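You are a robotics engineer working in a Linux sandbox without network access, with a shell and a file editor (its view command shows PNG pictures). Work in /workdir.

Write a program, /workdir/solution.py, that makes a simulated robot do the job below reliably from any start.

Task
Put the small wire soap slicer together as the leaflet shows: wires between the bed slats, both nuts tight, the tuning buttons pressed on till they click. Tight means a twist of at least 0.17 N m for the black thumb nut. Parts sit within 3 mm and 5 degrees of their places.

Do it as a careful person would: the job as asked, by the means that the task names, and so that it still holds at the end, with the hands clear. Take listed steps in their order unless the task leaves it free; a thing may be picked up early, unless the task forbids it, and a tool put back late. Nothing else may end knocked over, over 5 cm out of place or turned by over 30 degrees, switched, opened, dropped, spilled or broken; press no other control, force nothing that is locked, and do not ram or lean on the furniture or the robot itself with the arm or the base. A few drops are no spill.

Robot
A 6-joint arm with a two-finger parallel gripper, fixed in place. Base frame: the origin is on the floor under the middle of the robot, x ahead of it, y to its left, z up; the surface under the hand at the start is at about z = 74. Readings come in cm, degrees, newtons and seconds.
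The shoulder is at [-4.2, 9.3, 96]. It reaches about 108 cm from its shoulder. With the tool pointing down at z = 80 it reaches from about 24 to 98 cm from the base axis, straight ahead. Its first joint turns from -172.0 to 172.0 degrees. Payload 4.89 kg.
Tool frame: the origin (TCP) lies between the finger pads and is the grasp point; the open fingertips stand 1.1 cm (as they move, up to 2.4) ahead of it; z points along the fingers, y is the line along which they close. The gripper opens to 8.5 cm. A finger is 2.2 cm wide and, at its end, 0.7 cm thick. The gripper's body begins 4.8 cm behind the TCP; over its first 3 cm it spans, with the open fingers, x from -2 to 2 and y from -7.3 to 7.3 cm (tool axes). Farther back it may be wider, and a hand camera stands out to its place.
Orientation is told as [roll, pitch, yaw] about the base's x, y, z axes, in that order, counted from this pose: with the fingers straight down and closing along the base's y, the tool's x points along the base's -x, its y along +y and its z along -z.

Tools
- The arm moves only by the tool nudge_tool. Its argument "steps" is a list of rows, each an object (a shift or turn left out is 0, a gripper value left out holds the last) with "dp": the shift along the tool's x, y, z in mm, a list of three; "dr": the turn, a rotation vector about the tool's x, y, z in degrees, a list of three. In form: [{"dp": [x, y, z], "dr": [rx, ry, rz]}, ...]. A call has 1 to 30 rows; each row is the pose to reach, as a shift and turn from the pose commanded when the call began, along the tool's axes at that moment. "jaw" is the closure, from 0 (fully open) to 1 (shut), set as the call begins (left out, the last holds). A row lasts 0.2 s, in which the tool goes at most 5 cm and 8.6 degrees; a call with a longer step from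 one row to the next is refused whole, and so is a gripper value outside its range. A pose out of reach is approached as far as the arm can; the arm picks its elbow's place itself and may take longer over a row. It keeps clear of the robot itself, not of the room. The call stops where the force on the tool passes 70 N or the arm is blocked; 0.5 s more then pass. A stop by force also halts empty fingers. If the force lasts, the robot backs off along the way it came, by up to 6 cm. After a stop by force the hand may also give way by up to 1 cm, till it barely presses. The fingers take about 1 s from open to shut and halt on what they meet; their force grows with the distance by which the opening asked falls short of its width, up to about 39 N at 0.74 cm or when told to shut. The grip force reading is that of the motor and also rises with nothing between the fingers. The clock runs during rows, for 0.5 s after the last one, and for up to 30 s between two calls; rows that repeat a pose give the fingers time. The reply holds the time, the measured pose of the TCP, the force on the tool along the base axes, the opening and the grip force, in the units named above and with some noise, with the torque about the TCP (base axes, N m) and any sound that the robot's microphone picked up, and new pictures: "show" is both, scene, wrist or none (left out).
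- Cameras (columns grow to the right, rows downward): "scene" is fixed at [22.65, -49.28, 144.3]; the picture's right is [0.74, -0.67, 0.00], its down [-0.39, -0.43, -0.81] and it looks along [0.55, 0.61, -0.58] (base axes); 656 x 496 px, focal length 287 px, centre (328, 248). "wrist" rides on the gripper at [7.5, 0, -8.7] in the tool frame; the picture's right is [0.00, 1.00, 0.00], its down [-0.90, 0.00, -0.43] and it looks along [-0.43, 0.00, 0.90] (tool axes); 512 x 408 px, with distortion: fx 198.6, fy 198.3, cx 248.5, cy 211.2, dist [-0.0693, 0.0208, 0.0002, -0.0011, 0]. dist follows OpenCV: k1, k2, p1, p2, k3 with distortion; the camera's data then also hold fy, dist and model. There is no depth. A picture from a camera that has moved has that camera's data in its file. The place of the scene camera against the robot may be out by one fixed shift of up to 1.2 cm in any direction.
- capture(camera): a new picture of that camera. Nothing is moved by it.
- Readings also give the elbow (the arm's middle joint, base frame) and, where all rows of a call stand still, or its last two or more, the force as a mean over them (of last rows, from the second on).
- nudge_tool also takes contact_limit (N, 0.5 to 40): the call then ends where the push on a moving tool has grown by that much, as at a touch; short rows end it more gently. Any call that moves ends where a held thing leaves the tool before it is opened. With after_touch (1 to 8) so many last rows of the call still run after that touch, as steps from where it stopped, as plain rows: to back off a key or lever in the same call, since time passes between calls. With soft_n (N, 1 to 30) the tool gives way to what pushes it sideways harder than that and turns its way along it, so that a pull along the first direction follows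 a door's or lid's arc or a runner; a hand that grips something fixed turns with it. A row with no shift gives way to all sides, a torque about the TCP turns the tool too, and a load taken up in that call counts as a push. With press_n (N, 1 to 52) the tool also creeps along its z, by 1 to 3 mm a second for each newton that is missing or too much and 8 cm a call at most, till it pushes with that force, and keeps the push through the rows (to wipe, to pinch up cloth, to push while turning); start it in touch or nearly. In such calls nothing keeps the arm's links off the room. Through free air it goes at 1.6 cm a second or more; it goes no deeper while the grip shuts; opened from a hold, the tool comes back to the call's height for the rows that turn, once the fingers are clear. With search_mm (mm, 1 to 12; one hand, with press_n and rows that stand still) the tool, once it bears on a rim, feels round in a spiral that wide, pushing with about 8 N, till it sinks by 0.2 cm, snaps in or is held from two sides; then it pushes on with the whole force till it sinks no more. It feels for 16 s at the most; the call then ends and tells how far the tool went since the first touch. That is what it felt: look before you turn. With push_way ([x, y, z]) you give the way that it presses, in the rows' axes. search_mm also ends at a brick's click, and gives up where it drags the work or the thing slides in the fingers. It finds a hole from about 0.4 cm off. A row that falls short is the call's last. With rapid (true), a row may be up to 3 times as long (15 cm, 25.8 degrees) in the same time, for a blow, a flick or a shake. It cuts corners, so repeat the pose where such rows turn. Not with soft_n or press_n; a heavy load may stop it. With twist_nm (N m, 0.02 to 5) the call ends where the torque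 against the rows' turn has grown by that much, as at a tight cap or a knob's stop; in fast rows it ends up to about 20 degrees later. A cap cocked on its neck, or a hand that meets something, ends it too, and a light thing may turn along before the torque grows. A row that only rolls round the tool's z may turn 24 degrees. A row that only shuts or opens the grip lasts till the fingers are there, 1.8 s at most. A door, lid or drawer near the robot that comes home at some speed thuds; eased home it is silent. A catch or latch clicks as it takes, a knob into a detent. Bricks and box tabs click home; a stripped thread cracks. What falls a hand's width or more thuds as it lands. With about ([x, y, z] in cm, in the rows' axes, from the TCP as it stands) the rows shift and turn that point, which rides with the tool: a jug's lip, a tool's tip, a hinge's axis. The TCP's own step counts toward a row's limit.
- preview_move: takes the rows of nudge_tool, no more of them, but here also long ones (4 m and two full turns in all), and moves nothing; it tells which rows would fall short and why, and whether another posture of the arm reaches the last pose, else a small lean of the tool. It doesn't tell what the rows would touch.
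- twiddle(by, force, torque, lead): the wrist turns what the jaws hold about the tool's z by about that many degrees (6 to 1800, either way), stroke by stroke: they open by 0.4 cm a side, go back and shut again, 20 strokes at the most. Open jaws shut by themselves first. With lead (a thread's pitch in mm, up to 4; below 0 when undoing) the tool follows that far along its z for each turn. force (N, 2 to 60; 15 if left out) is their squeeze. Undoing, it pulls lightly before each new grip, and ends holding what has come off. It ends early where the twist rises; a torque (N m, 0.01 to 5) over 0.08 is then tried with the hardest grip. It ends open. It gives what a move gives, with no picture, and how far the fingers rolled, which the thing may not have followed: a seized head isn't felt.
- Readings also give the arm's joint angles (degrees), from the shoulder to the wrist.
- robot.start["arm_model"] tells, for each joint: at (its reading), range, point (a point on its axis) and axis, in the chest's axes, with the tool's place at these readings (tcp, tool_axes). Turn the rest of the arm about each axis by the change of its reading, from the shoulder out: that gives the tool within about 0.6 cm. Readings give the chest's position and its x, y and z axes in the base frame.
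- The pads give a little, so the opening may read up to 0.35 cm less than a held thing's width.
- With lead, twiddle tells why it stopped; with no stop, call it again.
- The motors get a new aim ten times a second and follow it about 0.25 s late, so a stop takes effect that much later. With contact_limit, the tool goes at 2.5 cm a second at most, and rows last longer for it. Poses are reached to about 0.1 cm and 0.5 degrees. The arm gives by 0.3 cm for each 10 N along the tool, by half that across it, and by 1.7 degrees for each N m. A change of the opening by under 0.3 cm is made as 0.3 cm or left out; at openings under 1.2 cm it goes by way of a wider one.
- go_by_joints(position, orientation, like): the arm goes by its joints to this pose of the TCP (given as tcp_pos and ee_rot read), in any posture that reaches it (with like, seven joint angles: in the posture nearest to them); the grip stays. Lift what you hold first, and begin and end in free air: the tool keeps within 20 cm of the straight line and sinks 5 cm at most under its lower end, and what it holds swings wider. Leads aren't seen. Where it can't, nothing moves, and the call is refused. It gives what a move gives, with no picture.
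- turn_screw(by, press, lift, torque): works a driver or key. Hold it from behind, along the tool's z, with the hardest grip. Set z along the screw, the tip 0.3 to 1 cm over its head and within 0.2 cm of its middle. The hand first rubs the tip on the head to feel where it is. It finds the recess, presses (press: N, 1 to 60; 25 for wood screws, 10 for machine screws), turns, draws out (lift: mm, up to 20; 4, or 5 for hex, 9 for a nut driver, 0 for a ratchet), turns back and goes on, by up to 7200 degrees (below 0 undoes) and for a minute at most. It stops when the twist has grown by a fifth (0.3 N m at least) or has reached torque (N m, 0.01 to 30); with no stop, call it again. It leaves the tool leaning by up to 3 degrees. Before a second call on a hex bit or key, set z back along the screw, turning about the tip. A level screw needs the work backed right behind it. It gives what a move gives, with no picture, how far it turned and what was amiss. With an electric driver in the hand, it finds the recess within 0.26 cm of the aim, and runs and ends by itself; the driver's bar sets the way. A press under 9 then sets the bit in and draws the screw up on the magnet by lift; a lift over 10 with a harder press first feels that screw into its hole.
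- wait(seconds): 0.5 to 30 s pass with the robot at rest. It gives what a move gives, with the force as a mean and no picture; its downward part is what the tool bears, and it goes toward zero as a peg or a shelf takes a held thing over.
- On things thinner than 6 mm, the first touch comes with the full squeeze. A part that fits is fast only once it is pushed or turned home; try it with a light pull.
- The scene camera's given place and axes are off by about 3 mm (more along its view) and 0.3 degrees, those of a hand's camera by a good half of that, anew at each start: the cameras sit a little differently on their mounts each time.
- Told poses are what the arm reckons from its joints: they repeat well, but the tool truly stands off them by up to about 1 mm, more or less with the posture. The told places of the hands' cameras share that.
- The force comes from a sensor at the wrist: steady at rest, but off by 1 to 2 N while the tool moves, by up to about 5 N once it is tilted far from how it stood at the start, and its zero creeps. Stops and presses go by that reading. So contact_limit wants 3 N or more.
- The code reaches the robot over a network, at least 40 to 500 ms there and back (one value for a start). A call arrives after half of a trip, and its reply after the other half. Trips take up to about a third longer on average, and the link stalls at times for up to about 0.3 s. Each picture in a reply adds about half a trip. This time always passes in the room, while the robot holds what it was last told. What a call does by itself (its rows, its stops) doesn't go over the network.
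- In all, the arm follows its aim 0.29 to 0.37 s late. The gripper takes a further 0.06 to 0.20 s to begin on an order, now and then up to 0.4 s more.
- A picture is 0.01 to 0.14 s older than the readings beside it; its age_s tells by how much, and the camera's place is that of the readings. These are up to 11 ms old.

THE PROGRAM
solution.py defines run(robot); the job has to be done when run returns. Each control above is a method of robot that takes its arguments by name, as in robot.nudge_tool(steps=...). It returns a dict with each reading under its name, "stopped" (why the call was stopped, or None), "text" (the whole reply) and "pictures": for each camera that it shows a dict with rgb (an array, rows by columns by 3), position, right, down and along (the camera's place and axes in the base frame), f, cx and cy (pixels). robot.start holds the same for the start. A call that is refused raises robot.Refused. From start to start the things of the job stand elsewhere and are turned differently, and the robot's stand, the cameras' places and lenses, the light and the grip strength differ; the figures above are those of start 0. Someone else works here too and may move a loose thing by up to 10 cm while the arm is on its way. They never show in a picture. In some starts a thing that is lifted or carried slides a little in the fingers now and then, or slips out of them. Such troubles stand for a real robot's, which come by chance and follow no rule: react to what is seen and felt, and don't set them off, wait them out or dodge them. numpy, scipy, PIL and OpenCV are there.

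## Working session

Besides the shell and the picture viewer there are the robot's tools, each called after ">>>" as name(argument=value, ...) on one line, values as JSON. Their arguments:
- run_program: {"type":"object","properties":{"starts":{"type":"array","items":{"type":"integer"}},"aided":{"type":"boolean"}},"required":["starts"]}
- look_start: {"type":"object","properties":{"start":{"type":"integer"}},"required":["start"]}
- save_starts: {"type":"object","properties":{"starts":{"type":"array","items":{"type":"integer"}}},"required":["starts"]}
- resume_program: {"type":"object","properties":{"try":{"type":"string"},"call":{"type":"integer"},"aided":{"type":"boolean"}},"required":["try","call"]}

Start 0 reads:
t: 0.0
tcp_pos: [27.49, 43.75, 105.72]
ee_rot: [0.0, 0.0, 0.0]
ft_force: [0.0, 0.0, 0.0]
wrist_torque: [0.0, 0.0, 0.0]
width: 8.51
grasp_force: 0.1
joint angles: [47.9, -1.8, 0.0, 104.5, 102.6, 90.0, 47.9]
elbow: [4.61, -0.52, 138.49]
chest position: [0.0, -0.0, 95.98]
chest axes: [[1.0, 0.0, 0.0], [0.0, 1.0, 0.0], [0.0, 0.0, 1.0]]
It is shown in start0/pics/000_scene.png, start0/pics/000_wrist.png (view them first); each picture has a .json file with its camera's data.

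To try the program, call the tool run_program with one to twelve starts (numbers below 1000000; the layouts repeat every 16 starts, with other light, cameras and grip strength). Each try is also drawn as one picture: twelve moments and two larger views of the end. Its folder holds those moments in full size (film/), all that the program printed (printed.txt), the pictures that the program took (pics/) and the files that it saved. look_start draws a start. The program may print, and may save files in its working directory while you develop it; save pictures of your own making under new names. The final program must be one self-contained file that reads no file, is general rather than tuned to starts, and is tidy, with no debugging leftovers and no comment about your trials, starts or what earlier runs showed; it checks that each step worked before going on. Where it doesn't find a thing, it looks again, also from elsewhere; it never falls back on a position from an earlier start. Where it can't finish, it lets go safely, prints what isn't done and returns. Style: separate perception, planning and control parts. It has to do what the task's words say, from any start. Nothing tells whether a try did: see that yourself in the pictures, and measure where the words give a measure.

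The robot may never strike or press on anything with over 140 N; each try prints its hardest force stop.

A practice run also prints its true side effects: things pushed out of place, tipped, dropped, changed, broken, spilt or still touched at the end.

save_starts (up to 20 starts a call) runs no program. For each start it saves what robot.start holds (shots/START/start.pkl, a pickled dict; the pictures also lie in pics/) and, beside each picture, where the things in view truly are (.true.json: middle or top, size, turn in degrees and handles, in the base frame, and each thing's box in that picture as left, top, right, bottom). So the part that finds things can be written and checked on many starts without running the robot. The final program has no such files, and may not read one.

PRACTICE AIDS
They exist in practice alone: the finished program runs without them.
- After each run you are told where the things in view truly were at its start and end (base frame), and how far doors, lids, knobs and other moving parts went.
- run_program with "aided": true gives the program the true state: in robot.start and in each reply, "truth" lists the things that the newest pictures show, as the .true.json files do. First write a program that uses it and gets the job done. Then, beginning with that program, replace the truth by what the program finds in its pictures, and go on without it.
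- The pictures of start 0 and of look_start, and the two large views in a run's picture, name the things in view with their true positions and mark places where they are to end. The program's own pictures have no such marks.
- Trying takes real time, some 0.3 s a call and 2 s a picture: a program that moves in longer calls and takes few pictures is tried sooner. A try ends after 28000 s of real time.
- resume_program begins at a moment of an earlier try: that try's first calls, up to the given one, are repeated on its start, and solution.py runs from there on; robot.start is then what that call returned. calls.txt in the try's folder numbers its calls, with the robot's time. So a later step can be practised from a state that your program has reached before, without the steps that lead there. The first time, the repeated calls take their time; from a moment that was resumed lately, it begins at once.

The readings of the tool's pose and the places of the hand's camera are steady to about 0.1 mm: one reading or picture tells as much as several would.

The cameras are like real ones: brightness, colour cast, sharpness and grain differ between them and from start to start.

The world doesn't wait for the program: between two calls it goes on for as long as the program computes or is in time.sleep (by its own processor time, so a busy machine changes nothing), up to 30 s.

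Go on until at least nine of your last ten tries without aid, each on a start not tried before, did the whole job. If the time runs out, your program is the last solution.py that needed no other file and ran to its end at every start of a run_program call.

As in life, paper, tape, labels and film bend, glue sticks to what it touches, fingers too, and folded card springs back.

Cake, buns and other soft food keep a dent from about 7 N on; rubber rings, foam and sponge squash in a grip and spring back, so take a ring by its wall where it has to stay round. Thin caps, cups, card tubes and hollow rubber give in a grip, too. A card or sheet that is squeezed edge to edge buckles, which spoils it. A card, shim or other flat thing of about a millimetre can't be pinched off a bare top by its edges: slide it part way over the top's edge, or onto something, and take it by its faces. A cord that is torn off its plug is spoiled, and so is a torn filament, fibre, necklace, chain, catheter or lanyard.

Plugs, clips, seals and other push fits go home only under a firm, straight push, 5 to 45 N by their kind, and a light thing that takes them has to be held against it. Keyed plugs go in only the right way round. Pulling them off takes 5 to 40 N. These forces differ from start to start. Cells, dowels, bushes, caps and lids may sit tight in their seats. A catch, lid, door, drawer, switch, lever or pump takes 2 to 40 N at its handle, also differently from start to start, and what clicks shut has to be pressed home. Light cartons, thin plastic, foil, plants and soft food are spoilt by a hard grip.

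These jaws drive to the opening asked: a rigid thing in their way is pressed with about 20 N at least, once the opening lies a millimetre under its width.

```bash
cd /workdir; ls -laR . | head -50; cat start0/pics/*.json; nproc; python3 -V
```

```text
.:
total 16
drwxr-xr-x  4 agent agent 4096 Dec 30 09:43 .
drwxr-xr-x 22 root  root  4096 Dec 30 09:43 ..
drwxr-xr-x  2 agent agent 4096 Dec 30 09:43 pics
drwxr-xr-x  3 agent agent 4096 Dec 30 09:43 start0

./pics:
total 8
drwxr-xr-x 2 agent agent 4096 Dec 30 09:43 .
drwxr-xr-x 4 agent agent 4096 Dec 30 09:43 ..

./start0:
total 12
drwxr-xr-x 3 agent agent 4096 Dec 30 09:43 .
drwxr-xr-x 4 agent agent 4096 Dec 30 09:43 ..
drwxr-xr-x 2 agent agent 4096 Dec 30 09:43 pics

./start0/pics:
total 632
drwxr-xr-x 2 agent agent   4096 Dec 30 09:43 .
drwxr-xr-x 3 agent agent   4096 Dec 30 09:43 ..
-rw-r--r-- 1 agent agent    194 Jan  1  1970 000_scene.json
-rw-r--r-- 1 agent agent 339220 Jan  1  1970 000_scene.png
-rw-r--r-- 1 agent agent    273 Jan  1  1970 000_wrist.json
-rw-r--r-- 1 agent agent 290064 Jan  1  1970 000_wrist.png
{"position": [22.65, -49.28, 144.3], "right": [0.743, -0.6693, 0.0], "down": [-0.3878, -0.4305, -0.815], "along": [0.5455, 0.6055, -0.5794], "f": 286.8, "cx": 328.0, "cy": 248.0, "age_s": 0.083}{"position": [20.08, 43.79, 114.53], "right": [0.0015, 1.0, 0.0006], "down": [0.9034, -0.0016, 0.4289], "along": [0.4289, -0.0001, -0.9034], "f": 198.6, "cx": 248.5, "cy": 211.2, "fy": 198.3, "dist": [-0.0693, 0.0208, 0.0002, -0.0011, 0], "model": "radial", "age_s": 0.029}2
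Python 3.13.15
```

View /workdir/start0/pics/000_scene.png

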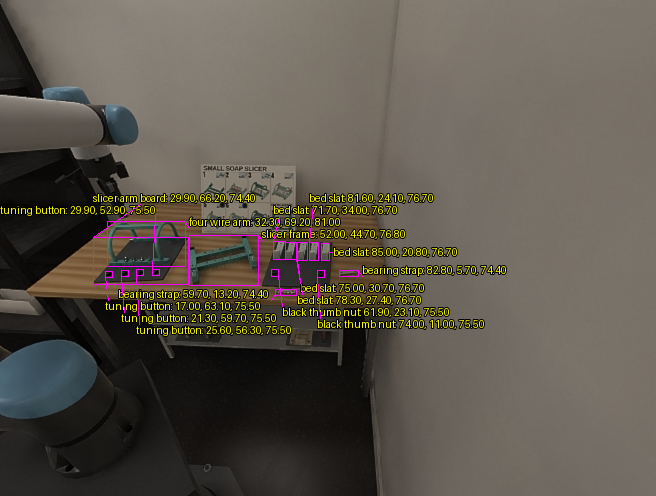

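View /workdir/start0/pics/000_wrist.png

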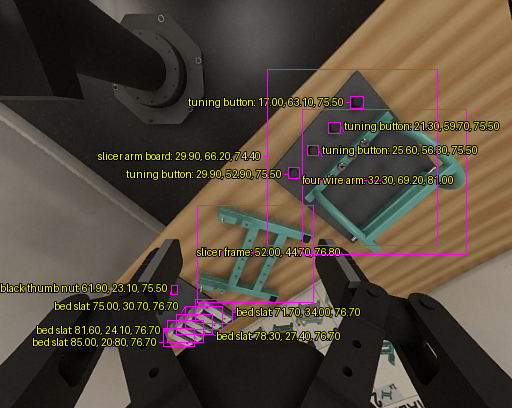

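>>> save_starts(starts=[0,1,2,3,4,5,6,7,8,9,10,11,12,13,14,15])

```text
shots/0: start.pkl, pics/000_scene.true.json, pics/000_wrist.true.json
shots/1: start.pkl, pics/000_scene.true.json, pics/000_wrist.true.json
shots/2: start.pkl, pics/000_scene.true.json, pics/000_wrist.true.json
shots/3: start.pkl, pics/000_scene.true.json, pics/000_wrist.true.json
shots/4: start.pkl, pics/000_scene.true.json, pics/000_wrist.true.json
shots/5: start.pkl, pics/000_scene.true.json, pics/000_wrist.true.json
shots/6: start.pkl, pics/000_scene.true.json, pics/000_wrist.true.json
shots/7: start.pkl, pics/000_scene.true.json, pics/000_wrist.true.json
shots/8: start.pkl, pics/000_scene.true.json, pics/000_wrist.true.json
shots/9: start.pkl, pics/000_scene.true.json, pics/000_wrist.true.json
shots/10: start.pkl, pics/000_scene.true.json, pics/000_wrist.true.json
shots/11: start.pkl, pics/000_scene.true.json, pics/000_wrist.true.json
shots/12: start.pkl, pics/000_scene.true.json, pics/000_wrist.true.json
shots/13: start.pkl, pics/000_scene.true.json, pics/000_wrist.true.json
shots/14: start.pkl, pics/000_scene.true.json, pics/000_wrist.true.json
shots/15: start.pkl, pics/000_scene.true.json, pics/000_wrist.true.json
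```

>>> look_start(start=1)

```text
t: 0.0
tcp_pos: [54.85, 11.36, 101.1]
ee_rot: [0.0, 0.0, 0.0]
ft_force: [0.0, 0.0, 0.0]
wrist_torque: [0.0, 0.0, 0.0]
width: 8.53
grasp_force: 0.0
joint angles: [-2.4, 1.9, 0.0, 107.7, 109.6, 90.0, -2.4]
elbow: [7.5, 0.61, 138.5]
chest position: [-0.01, -0.0, 96.0]
chest axes: [[1.0, 0.0004, 0.0], [-0.0004, 1.0, 0.0], [0.0, 0.0, 1.0]]
pictures: runs/002_start1/pics/000_scene.png, runs/002_start1/pics/000_wrist.png
```

```bash
cd /workdir; ls -R shots/0 runs; cat shots/0/pics/000_scene.true.json; echo; cat shots/0/pics/000_wrist.true.json; python3 -c "
import pickle
d=pickle.load(open('shots/0/start.pkl','rb'))
for k,v in d.items():
    if k=='pictures':
        for c,p in v.items(): print(c,{a:(b if a!='rgb' else b.shape) for a,b in p.items()})
    else: print(k,':',v)
"; pip list 2>/dev/null
```

```text
runs:
002_start1

runs/002_start1:
pics

runs/002_start1/pics:
000_scene.json
000_scene.png
000_wrist.json
000_wrist.png

shots/0:
pics
start.pkl

shots/0/pics:
000_scene.json
000_scene.png
000_scene.true.json
000_wrist.json
000_wrist.png
000_wrist.true.json
{"time_s": 0.0, "things": [{"name": "slicer frame", "centre": [52.0, 44.7, 76.8], "size": [23.0, 22.4, 5.6], "yaw": 162.0, "tilt": 0, "foot_top_z": [74.0, 79.6], "box": [189, 235, 258, 285]}, {"name": "four wire arm", "centre": [32.3, 69.2, 81.0], "size": [22.6, 18.0, 12.4], "yaw": -38.0, "tilt": 0, "foot_top_z": [74.8, 87.2], "box": [107, 221, 185, 266]}, {"name": "bed slat", "centre": [71.7, 34.0, 76.7], "size": [2.6, 11.1, 3.8], "yaw": -45.0, "tilt": 0, "foot_top_z": [74.8, 78.6], "box": [273, 241, 285, 259]}, {"name": "bed slat", "centre": [75.0, 30.7, 76.7], "size": [2.6, 11.1, 3.8], "yaw": -45.0, "tilt": 0, "foot_top_z": [74.8, 78.6], "box": [285, 242, 296, 259]}, {"name":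 "bed slat", "centre": [78.3, 27.4, 76.7], "size": [2.6, 11.1, 3.8], "yaw": -45.0, "tilt": 0, "foot_top_z": [74.8, 78.6], "box": [297, 242, 307, 260]}, {"name": "bed slat", "centre": [81.6, 24.1, 76.7], "size": [2.6, 11.1, 3.8], "yaw": -45.0, "tilt": 0, "foot_top_z": [74.8, 78.6], "box": [309, 242, 318, 260]}, {"name": "bed slat", "centre": [85.0, 20.8, 76.7], "size": [2.6, 11.1, 3.8], "yaw": -45.0, "tilt": 0, "foot_top_z": [74.8, 78.6], "box": [321, 243, 329, 260]}, {"name": "bearing strap", "centre": [82.8, 5.7, 74.4], "size": [1.6, 7.0, 0.9], "yaw": -122.0, "tilt": 0, "foot_top_z": [74.0, 74.9], "box": [339, 270, 358, 276]}, {"name": "bearing strap", "centre": [59.7, 13.2, 74.4], "size": [1.6, 7.0, 0.9], "yaw": -135.0, "tilt": 0, "foot_top_z": [74.0, 74.9], "box": [275, 289, 296, 295]}, {"name": "tuning button", "centre": [17.0, 63.1, 75.5], "size": [1.8, 1.8, 1.5], "yaw": -38.0, "tilt": 0, "foot_top_z": [74.8, 76.3], "box": [105, 271, 112, 277]}, {"name": "tuning button", "centre": [21.3, 59.7, 75.5], "size": [1.8, 1.8, 1.5], "yaw": -38.0, "tilt": 0, "foot_top_z": [74.8, 76.3], "box": [121, 270, 128, 276]}, {"name": "tuning button", "centre": [25.6, 56.3, 75.5], "size": [1.8, 1.8, 1.5], "yaw": -38.0, "tilt": 0, "foot_top_z": [74.8, 76.3], "box": [136, 269, 143, 275]}, {"name": "tuning button", "centre": [29.9, 52.9, 75.5], "size": [1.8, 1.8, 1.5], "yaw": -38.0, "tilt": 0, "foot_top_z": [74.8, 76.3], "box": [152, 269, 159, 275]}, {"name": "black thumb nut", "centre": [61.9, 23.1, 75.5], "size": [2.5, 2.5, 1.5], "yaw": -45.0, "tilt": 0, "foot_top_z": [74.8, 76.3], "box": [271, 269, 278, 276]}, {"name": "black thumb nut", "centre": [74.0, 11.0, 75.5], "size": [2.5, 2.5, 1.5], "yaw": -45.0, "tilt": 0, "foot_top_z": [74.8, 76.3], "box": [317, 270, 324, 277]}, {"name": "slicer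 arm board", "centre": [29.9, 66.2, 74.4], "size": [24.0, 28.0, 0.8], "yaw": -38.0, "tilt": 0, "foot_top_z": [74.0, 74.8], "box": [93, 237, 188, 284]}]}
{"time_s": 0.0, "things": [{"name": "slicer frame", "centre": [52.0, 44.7, 76.8], "size": [23.0, 22.4, 5.6], "yaw": 162.0, "tilt": 0, "foot_top_z": [74.0, 79.6], "box": [197, 205, 313, 302]}, {"name": "four wire arm", "centre": [32.3, 69.2, 81.0], "size": [22.6, 18.0, 12.4], "yaw": -38.0, "tilt": 0, "foot_top_z": [74.8, 87.2], "box": [302, 109, 466, 254]}, {"name": "bed slat", "centre": [71.7, 34.0, 76.7], "size": [2.6, 11.1, 3.8], "yaw": -45.0, "tilt": 0, "foot_top_z": [74.8, 78.6], "box": [195, 299, 232, 323]}, {"name": "bed slat", "centre": [75.0, 30.7, 76.7], "size": [2.6, 11.1, 3.8], "yaw": -45.0, "tilt": 0, "foot_top_z": [74.8, 78.6], "box": [185, 306, 222, 329]}, {"name": "bed slat", "centre": [78.3, 27.4, 76.7], "size": [2.6, 11.1, 3.8], "yaw": -45.0, "tilt": 0, "foot_top_z": [74.8, 78.6], "box": [176, 314, 212, 334]}, {"name": "bed slat", "centre": [81.6, 24.1, 76.7], "size": [2.6, 11.1, 3.8], "yaw": -45.0, "tilt": 0, "foot_top_z": [74.8, 78.6], "box": [167, 320, 203, 342]}, {"name": "bed slat", "centre": [85.0, 20.8, 76.7], "size": [2.6, 11.1, 3.8], "yaw": -45.0, "tilt": 0, "foot_top_z": [74.8, 78.6], "box": [163, 328, 194, 346]}, {"name": "bearing strap", "centre": [82.8, 5.7, 74.4], "size": [1.6, 7.0, 0.9], "yaw": -122.0, "tilt": 0, "foot_top_z": [74.0, 74.9]}, {"name": "bearing strap", "centre": [59.7, 13.2, 74.4], "size": [1.6, 7.0, 0.9], "yaw": -135.0, "tilt": 0, "foot_top_z": [74.0, 74.9]}, {"name": "tuning button", "centre": [17.0, 63.1, 75.5], "size": [1.8, 1.8, 1.5], "yaw": -38.0, "tilt": 0, "foot_top_z": [74.8, 76.3], "box": [350, 96, 363, 108]}, {"name": "tuning button", "centre": [21.3, 59.7, 75.5],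 "size": [1.8, 1.8, 1.5], "yaw": -38.0, "tilt": 0, "foot_top_z": [74.8, 76.3], "box": [328, 122, 340, 133]}, {"name": "tuning button", "centre": [25.6, 56.3, 75.5], "size": [1.8, 1.8, 1.5], "yaw": -38.0, "tilt": 0, "foot_top_z": [74.8, 76.3], "box": [307, 145, 318, 155]}, {"name": "tuning button", "centre": [29.9, 52.9, 75.5], "size": [1.8, 1.8, 1.5], "yaw": -38.0, "tilt": 0, "foot_top_z": [74.8, 76.3], "box": [288, 167, 299, 178]}, {"name": "black thumb nut", "centre": [61.9, 23.1, 75.5], "size": [2.5, 2.5, 1.5], "yaw": -45.0, "tilt": 0, "foot_top_z": [74.8, 76.3], "box": [171, 285, 177, 294]}, {"name": "black thumb nut", "centre": [74.0, 11.0, 75.5], "size": [2.5, 2.5, 1.5], "yaw": -45.0, "tilt": 0, "foot_top_z": [74.8, 76.3]}, {"name": "slicer arm board", "centre": [29.9, 66.2, 74.4], "size": [24.0, 28.0, 0.8], "yaw": -38.0, "tilt": 0, "foot_top_z": [74.0, 74.8], "box": [267, 69, 437, 245]}]}stopped : None
text : t: 0.0
tcp_pos: [27.49, 43.75, 105.72]
ee_rot: [0.0, 0.0, 0.0]
ft_force: [0.0, 0.0, 0.0]
wrist_torque: [0.0, 0.0, 0.0]
width: 8.51
grasp_force: 0.1
joint angles: [47.9, -1.8, 0.0, 104.5, 102.6, 90.0, 47.9]
elbow: [4.61, -0.52, 138.49]
chest position: [0.0, -0.0, 95.98]
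chest axes: [[1.0, 0.0, 0.0], [0.0, 1.0, 0.0], [0.0, 0.0, 1.0]]
t : 0.0
tcp_pos : [27.49, 43.75, 105.72]
ee_rot : [0.0, 0.0, 0.0]
ft_force : [0.0, 0.0, 0.0]
wrist_torque : [0.0, 0.0, 0.0]
width : 8.51
grasp_force : 0.1
joint angles : [47.9, -1.8, 0.0, 104.5, 102.6, 90.0, 47.9]
elbow : [4.61, -0.52, 138.49]
chest position : [0.0, -0.0, 95.98]
chest axes : [[1.0, 0.0, 0.0], [0.0, 1.0, 0.0], [0.0, 0.0, 1.0]]
scene {'position': array([ 22.65, -49.28, 144.3 ]), 'right': array([ 0.743 , -0.6693,  0.    ]), 'down': array([-0.3878, -0.4305, -0.815 ]), 'along': array([ 0.5455,  0.6055, -0.5794]), 'f': 286.8, 'cx': 328.0, 'cy': 248.0, 'age_s': 0.083, 'rgb': (496, 656, 3)}
wrist {'position': array([ 20.08,  43.79, 114.53]), 'right': array([1.5e-03, 1.0e+00, 6.0e-04]), 'down': array([ 0.9034, -0.0016,  0.4289]), 'along': array([ 4.289e-01, -1.000e-04, -9.034e-01]), 'f': 198.6, 'cx': 248.5, 'cy': 211.2, 'fy': 198.3, 'dist': array([-0.0693,  0.0208,  0.0002, -0.0011,  0.    ]), 'model': 'radial', 'age_s': 0.029, 'rgb': (408, 512, 3)}
arm_model : {'at': [47.87, -1.84, 0.0, 104.47, 102.58, 89.99, 47.89], 'range': [[-170.0, 170.0], [-95.0, 112.0], [0.0, 0.0], [2.0, 164.0], [-66.0, 273.0], [-170.0, 170.0], [-175.0, 175.0]], 'point': [[6.0, 0.0, 0.0], [-4.23, 9.26, 0.0], [-4.23, 9.26, 0.0], [4.56, -0.54, 42.48], [30.22, 27.82, 33.91], [20.8, 36.34, 33.91], [27.51, 43.76, 23.9]], 'axis': [[0.0, 0.0, 1.0], [-0.7416, 0.6708, 0.0], [0.0, 0.0, 0.0], [-0.7416, 0.6708, 0.0], [0.7416, -0.6708, 0.0], [-0.6708, -0.7416, 0.0007], [-0.0006, -0.0004, -1.0]], 'slides': [False, False, False, False, False, False, False], 'tcp': [27.5, 43.75, 9.7], 'tool_axes': [[-1.0, 0.0003, 0.0006], [0.0003, 1.0, -0.0004], [-0.0006, -0.0004, -1.0]]}
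```

View /workdir/runs/002_start1/pics/000_scene.png

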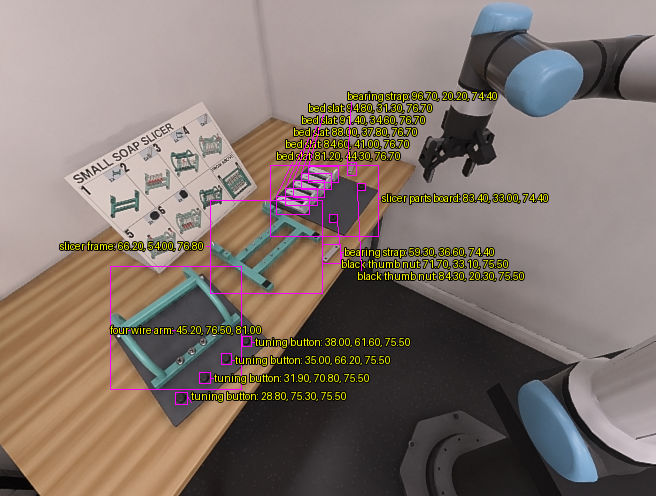

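View /workdir/runs/002_start1/pics/000_wrist.png

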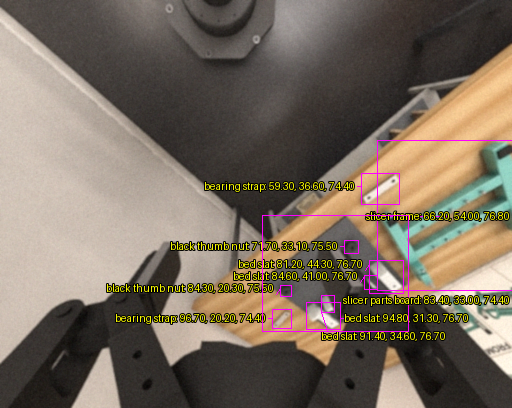

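```bash
cd /workdir; python3 -c "
import pickle,json,numpy as np
from PIL import Image
for s in range(16):
    d=pickle.load(open(f'shots/{s}/start.pkl','rb'))
    print('---',s,d['tcp_pos'],d['ee_rot'],d['joint angles'],d['chest position'], 'scene',d['pictures']['scene']['position'],d['pictures']['scene']['f'], d['pictures']['wrist']['f'], d['pictures']['wrist']['rgb'].shape)
    seen=set()
    for c in ('scene','wrist'):
        for t in json.load(open(f'shots/{s}/pics/000_{c}.true.json'))['things']:
            k=(t['name'],tuple(t['centre']))
            if k in seen: continue
            seen.add(k)
            print('  ',t['name'],t['centre'],t['size'],t['yaw'],'r=%.0f'%np.hypot(*t['centre'][:2]))
for c in ('scene','wrist'):
  for h in range(2):
    ims=[Image.open(f'shots/{s}/pics/000_{c}.png') for s in range(8*h,8*h+8)]
    w,hh=ims[0].size
    M=Image.new('RGB',(w*3,hh*3))
    for i,im in enumerate(ims): M.paste(im,((i%3)*w,(i//3)*hh))
    M.save(f'pics/m_{c}{h}.png')
" > /tmp/o.txt; grep -v "slat\|button" /tmp/o.txt
```

```text
--- 0 [27.49, 43.75, 105.72] [0.0, 0.0, 0.0] [47.9, -1.8, 0.0, 104.5, 102.6, 90.0, 47.9] [0.0, -0.0, 95.98] scene [ 22.65 -49.28 144.3 ] 286.8 198.6 (408, 512, 3)
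   slicer frame [52.0, 44.7, 76.8] [23.0, 22.4, 5.6] 162.0 r=69
   four wire arm [32.3, 69.2, 81.0] [22.6, 18.0, 12.4] -38.0 r=76
   bearing strap [82.8, 5.7, 74.4] [1.6, 7.0, 0.9] -122.0 r=83
   bearing strap [59.7, 13.2, 74.4] [1.6, 7.0, 0.9] -135.0 r=61
   black thumb nut [61.9, 23.1, 75.5] [2.5, 2.5, 1.5] -45.0 r=66
   black thumb nut [74.0, 11.0, 75.5] [2.5, 2.5, 1.5] -45.0 r=75
   slicer arm board [29.9, 66.2, 74.4] [24.0, 28.0, 0.8] -38.0 r=73
--- 1 [54.85, 11.36, 101.1] [0.0, 0.0, 0.0] [-2.4, 1.9, 0.0, 107.7, 109.6, 90.0, -2.4] [-0.01, -0.0, 96.0] scene [  5.75  49.83 144.07] 308.7 198.6 (408, 512, 3)
   slicer frame [66.2, 54.0, 76.8] [23.0, 22.4, 5.6] -49.0 r=85
   four wire arm [45.2, 76.5, 81.0] [22.6, 18.0, 12.4] -56.0 r=89
   bearing strap [59.3, 36.6, 74.4] [1.6, 7.0, 0.9] 41.0 r=70
   bearing strap [96.7, 20.2, 74.4] [1.6, 7.0, 0.9] -118.0 r=99
   black thumb nut [71.7, 33.1, 75.5] [2.5, 2.5, 1.5] -44.0 r=79
   black thumb nut [84.3, 20.3, 75.5] [2.5, 2.5, 1.5] -93.0 r=87
   slicer parts board [83.4, 33.0, 74.4] [24.0, 28.0, 0.8] -44.0 r=90
--- 2 [43.48, 27.17, 108.81] [0.0, 0.0, 0.0] [19.1, -6.1, 0.0, 103.9, 97.8, 90.0, 19.1] [0.01, -0.0, 95.99] scene [ 22.17  64.48 143.94] 270.5 198.6 (408, 512, 3)
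   slicer frame [64.1, 51.3, 76.8] [23.0, 22.4, 5.6] -50.0 r=82
   four wire arm [43.0, 71.6, 81.0] [22.6, 18.0, 12.4] -35.0 r=84
   bearing strap [66.8, 25.5, 75.2] [1.6, 7.0, 0.9] 70.0 r=72
   bearing strap [56.0, 34.1, 74.4] [1.6, 7.0, 0.9] -97.0 r=66
   black thumb nut [69.0, 30.1, 75.5] [2.5, 2.5, 1.5] -45.0 r=75
   black thumb nut [80.0, 18.0, 75.5] [2.5, 2.5, 1.5] -83.0 r=82
--- 3 [54.2, 14.08, 100.74] [0.0, -0.1, 0.0] [0.8, 2.1, 0.0, 108.1, 110.3, 90.0, 0.8] [0.0, -0.01, 96.01] scene [ 22.42  49.99 143.88] 305.5 198.6 (408, 512, 3)
   slicer frame [55.3, 62.8, 76.8] [23.0, 22.4, 5.6] 51.0 r=84
   four wire arm [32.5, 85.7, 81.0] [22.6, 18.0, 12.4] -49.0 r=92
   bearing strap [91.9, 22.6, 74.4] [1.6, 7.0, 0.9] -27.0 r=95
   bearing strap [68.0, 28.9, 75.2] [1.6, 7.0, 0.9] -63.0 r=74
   black thumb nut [66.4, 40.0, 75.5] [2.5, 2.5, 1.5] -47.0 r=78
   black thumb nut [78.1, 27.7, 75.5] [2.5, 2.5, 1.5] -47.0 r=83
   slicer parts board [78.1, 39.3, 74.4] [24.0, 28.0, 0.8] -47.0 r=87
--- 4 [57.28, 25.4, 106.66] [0.0, 0.0, 0.0] [12.8, 9.6, 0.0, 90.8, 100.4, 90.0, 12.8] [0.02, 0.01, 96.0] scene [  5.52  64.93 143.92] 230.1 198.6 (408, 512, 3)
   slicer frame [41.6, 64.4, 76.8] [23.0, 22.4, 5.6] -145.0 r=77
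   four wire arm [18.8, 92.0, 81.0] [22.6, 18.0, 12.4] -63.0 r=94
   bearing strap [54.8, 26.8, 75.0] [1.6, 7.0, 0.9] -8.0 r=61
   bearing strap [66.7, 18.4, 74.4] [1.6, 7.0, 0.9] -142.0 r=69
   black thumb nut [53.1, 40.2, 75.5] [2.5, 2.5, 1.5] 44.0 r=67
   black thumb nut [63.8, 30.5, 75.5] [2.5, 2.5, 1.5] -117.0 r=71
   slicer parts board [63.0, 40.4, 74.4] [24.0, 28.0, 0.8] -45.0 r=75
--- 5 [35.12, 26.14, 106.16] [0.0, 0.0, 0.0] [21.9, -16.3, 0.0, 115.7, 99.4, 90.0, 21.9] [-0.02, -0.0, 96.0] scene [  5.73  50.26 128.09] 219.8 198.6 (408, 512, 3)
   slicer frame [55.4, 52.5, 76.8] [23.0, 22.4, 5.6] -38.0 r=76
   four wire arm [33.0, 74.7, 81.0] [22.6, 18.0, 12.4] -34.0 r=82
   bearing strap [95.0, 25.5, 74.4] [1.6, 7.0, 0.9] 99.0 r=98
   bearing strap [50.9, 30.2, 74.4] [1.6, 7.0, 0.9] 122.0 r=59
   black thumb nut [61.7, 28.8, 75.5] [2.5, 2.5, 1.5] -45.0 r=68
   black thumb nut [75.6, 16.0, 75.5] [2.5, 2.5, 1.5] 0.0 r=77
--- 6 [4.92, 64.39, 102.92] [0.0, 0.0, 0.0] [79.0, 20.3, 0.0, 82.5, 102.9, 90.0, 79.0] [0.01, -0.0, 96.01] scene [ 22.36 -48.88 128.79] 330.7 198.6 (408, 512, 3)
   slicer frame [52.6, 50.0, 76.8] [23.0, 22.4, 5.6] -35.0 r=73
   four wire arm [35.3, 74.2, 81.0] [22.6, 18.0, 12.4] -39.0 r=82
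   bearing strap [96.6, 27.2, 74.4] [1.6, 7.0, 0.9] -78.0 r=100
   bearing strap [64.8, 33.9, 75.2] [1.6, 7.0, 0.9] 43.0 r=73
   black thumb nut [59.8, 28.7, 75.5] [2.5, 2.5, 1.5] -30.0 r=66
   black thumb nut [74.2, 16.6, 75.5] [2.5, 2.5, 1.5] -45.0 r=76
   slicer arm board [32.9, 71.3, 74.4] [24.0, 28.0, 0.8] -39.0 r=79
--- 7 [40.93, 28.46, 101.08] [0.1, 0.1, 0.0] [21.8, -5.3, 0.0, 114.7, 109.3, 89.9, 21.8] [-0.02, 0.01, 95.99] scene [  5.63 -49.   144.83] 293.8 198.6 (408, 512, 3)
   slicer frame [44.1, 55.0, 76.8] [23.0, 22.4, 5.6] -147.0 r=70
   four wire arm [30.3, 80.3, 81.0] [22.6, 18.0, 12.4] -46.0 r=86
   bearing strap [79.2, 25.3, 74.4] [1.6, 7.0, 0.9] -108.0 r=83
   bearing strap [50.8, 33.1, 75.2] [1.6, 7.0, 0.9] 19.0 r=61
   black thumb nut [54.9, 37.2, 75.5] [2.5, 2.5, 1.5] -45.0 r=66
   black thumb nut [66.9, 25.2, 75.5] [2.5, 2.5, 1.5] -45.0 r=71
   slicer parts board [66.5, 36.9, 74.4] [24.0, 28.0, 0.8] -45.0 r=76
--- 8 [36.87, 26.27, 98.65] [0.0, 0.0, 0.1] [21.1, -10.9, 0.0, 123.2, 112.3, 90.0, 21.0] [0.01, -0.02, 96.01] scene [ 22.13  64.66 143.85] 250.5 198.6 (408, 512, 3)
   slicer frame [52.2, 59.7, 76.8] [23.0, 22.4, 5.6] -53.0 r=79
   four wire arm [37.3, 86.4, 81.0] [22.6, 18.0, 12.4] -45.0 r=94
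   bearing strap [92.5, 23.7, 74.4] [1.6, 7.0, 0.9] 22.0 r=95
   bearing strap [87.7, 30.8, 74.4] [1.6, 7.0, 0.9] -32.0 r=93
   black thumb nut [65.5, 40.8, 75.5] [2.5, 2.5, 1.5] -45.0 r=77
   black thumb nut [77.5, 28.7, 75.5] [2.5, 2.5, 1.5] -45.0 r=83
--- 9 [25.8, 35.3, 108.0] [0.0, 0.0, 0.0] [41.3, -14.6, 0.0, 111.8, 97.2, 90.0, 41.3] [-0.01, 0.01, 96.0] scene [  5.42  64.93 143.88] 300.1 198.6 (408, 512, 3)
   slicer frame [39.8, 51.1, 76.8] [23.0, 22.4, 5.6] -162.0 r=65
   four wire arm [18.6, 79.5, 81.0] [22.6, 18.0, 12.4] -39.0 r=82
   bearing strap [80.8, 24.2, 74.4] [1.6, 7.0, 0.9] 83.0 r=84
   bearing strap [53.7, 21.6, 75.1] [1.6, 7.0, 0.9] 117.0 r=58
   black thumb nut [51.3, 33.7, 75.5] [2.5, 2.5, 1.5] -45.0 r=61
   black thumb nut [63.4, 21.6, 75.5] [2.5, 2.5, 1.5] -45.0 r=67
--- 10 [35.8, 42.97, 106.16] [0.1, 0.1, 0.1] [40.3, 2.9, 0.0, 99.0, 101.9, 89.9, 40.3] [-0.0, 0.01, 95.99] scene [  5.45 -48.95 128.63] 304.0 198.6 (408, 512, 3)
   slicer frame [47.8, 60.3, 76.8] [23.0, 22.4, 5.6] 173.0 r=77
   four wire arm [29.0, 85.9, 81.0] [22.6, 18.0, 12.4] -46.0 r=91
   bearing strap [55.5, 32.0, 74.9] [1.6, 7.0, 0.9] 174.0 r=64
   bearing strap [66.5, 34.7, 75.2] [1.6, 7.0, 0.9] -42.0 r=75
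   black thumb nut [58.4, 40.8, 75.5] [2.5, 2.5, 1.5] -45.0 r=71
   black thumb nut [70.4, 28.7, 75.5] [2.5, 2.5, 1.5] -45.0 r=76
--- 11 [39.44, 24.02, 101.89] [0.0, -0.1, 0.0] [16.7, -11.6, 0.0, 118.8, 107.2, 90.0, 16.7] [-0.01, 0.01, 96.0] scene [ 22.18 -48.84 128.75] 319.0 198.6 (408, 512, 3)
   slicer frame [55.8, 44.1, 76.8] [23.0, 22.4, 5.6] -46.0 r=71
   four wire arm [37.7, 67.7, 81.0] [22.6, 18.0, 12.4] -37.0 r=77
   bearing strap [89.4, 13.3, 74.4] [1.6, 7.0, 0.9] 44.0 r=90
   bearing strap [60.0, 20.9, 75.0] [1.6, 7.0, 0.9] 104.0 r=64
   black thumb nut [64.6, 25.7, 75.5] [2.5, 2.5, 1.5] 148.0 r=70
   black thumb nut [77.5, 14.6, 75.5] [2.5, 2.5, 1.5] -45.0 r=79
--- 12 [51.68, 21.61, 99.22] [-0.1, 0.1, 0.0] [9.9, 3.4, 0.0, 109.0, 112.4, 90.0, 9.9] [0.01, -0.0, 96.0] scene [ 22.46  50.   143.89] 328.4 198.6 (408, 512, 3)
   slicer frame [62.2, 57.2, 76.8] [23.0, 22.4, 5.6] -137.0 r=85
   four wire arm [40.6, 83.3, 81.0] [22.6, 18.0, 12.4] -30.0 r=93
   bearing strap [60.5, 35.9, 74.4] [1.6, 7.0, 0.9] 79.0 r=70
   bearing strap [67.0, 29.3, 75.2] [1.6, 7.0, 0.9] -23.0 r=73
   black thumb nut [72.8, 32.6, 75.5] [2.5, 2.5, 1.5] -46.0 r=80
   black thumb nut [84.6, 20.3, 75.5] [2.5, 2.5, 1.5] -46.0 r=87
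   slicer parts board [84.5, 32.0, 74.4] [24.0, 28.0, 0.8] -46.0 r=90
--- 13 [23.48, 40.17, 100.84] [0.0, 0.1, -0.1] [48.6, -7.0, 0.0, 116.6, 109.5, 90.0, 48.7] [-0.02, 0.0, 96.02] scene [ 39.87  64.59 143.88] 281.8 198.6 (408, 512, 3)
   slicer frame [41.3, 57.6, 76.8] [23.0, 22.4, 5.6] -38.0 r=71
   four wire arm [17.5, 81.7, 81.0] [22.6, 18.0, 12.4] -41.0 r=84
   bearing strap [37.4, 36.9, 74.4] [1.6, 7.0, 0.9] -169.0 r=53
   bearing strap [55.8, 17.5, 75.2] [1.6, 7.0, 0.9] -135.0 r=58
   black thumb nut [50.3, 32.4, 75.5] [2.5, 2.5, 1.5] -49.0 r=60
   black thumb nut [62.6, 18.4, 75.5] [2.5, 2.5, 1.5] 169.0 r=65
--- 14 [5.75, 49.74, 105.39] [0.0, 0.0, 0.0] [74.7, -0.3, 0.0, 103.5, 103.2, 90.0, 74.7] [-0.01, 0.01, 96.01] scene [  5.39 -48.87 144.83] 306.8 198.6 (408, 512, 3)
   slicer frame [56.2, 69.1, 76.8] [23.0, 22.4, 5.6] 41.0 r=89
   four wire arm [36.8, 91.8, 81.0] [22.6, 18.0, 12.4] -30.0 r=99
   bearing strap [53.8, 47.4, 74.4] [1.6, 7.0, 0.9] -90.0 r=72
   bearing strap [83.8, 30.2, 74.4] [1.6, 7.0, 0.9] -8.0 r=89
   black thumb nut [63.5, 47.8, 75.5] [2.5, 2.5, 1.5] -179.0 r=79
   black thumb nut [77.5, 35.8, 75.5] [2.5, 2.5, 1.5] -45.0 r=85
--- 15 [47.71, 42.11, 104.55] [0.0, 0.0, 0.0] [32.2, 12.9, 0.0, 89.9, 102.8, 90.0, 32.2] [-0.01, -0.01, 96.0] scene [  5.46 -48.91 128.78] 253.9 198.6 (408, 512, 3)
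   slicer frame [46.1, 61.9, 76.8] [23.0, 22.4, 5.6] -41.0 r=77
   four wire arm [28.5, 85.9, 81.0] [22.6, 18.0, 12.4] -54.0 r=91
   bearing strap [83.0, 22.2, 74.4] [1.6, 7.0, 0.9] 12.0 r=86
   bearing strap [69.7, 19.9, 74.9] [1.6, 7.0, 0.9] -162.0 r=72
   black thumb nut [58.4, 40.7, 75.5] [2.5, 2.5, 1.5] -45.0 r=71
   black thumb nut [70.8, 30.2, 75.5] [2.5, 2.5, 1.5] -66.0 r=77
   slicer parts board [70.1, 40.4, 74.4] [24.0, 28.0, 0.8] -45.0 r=81
```

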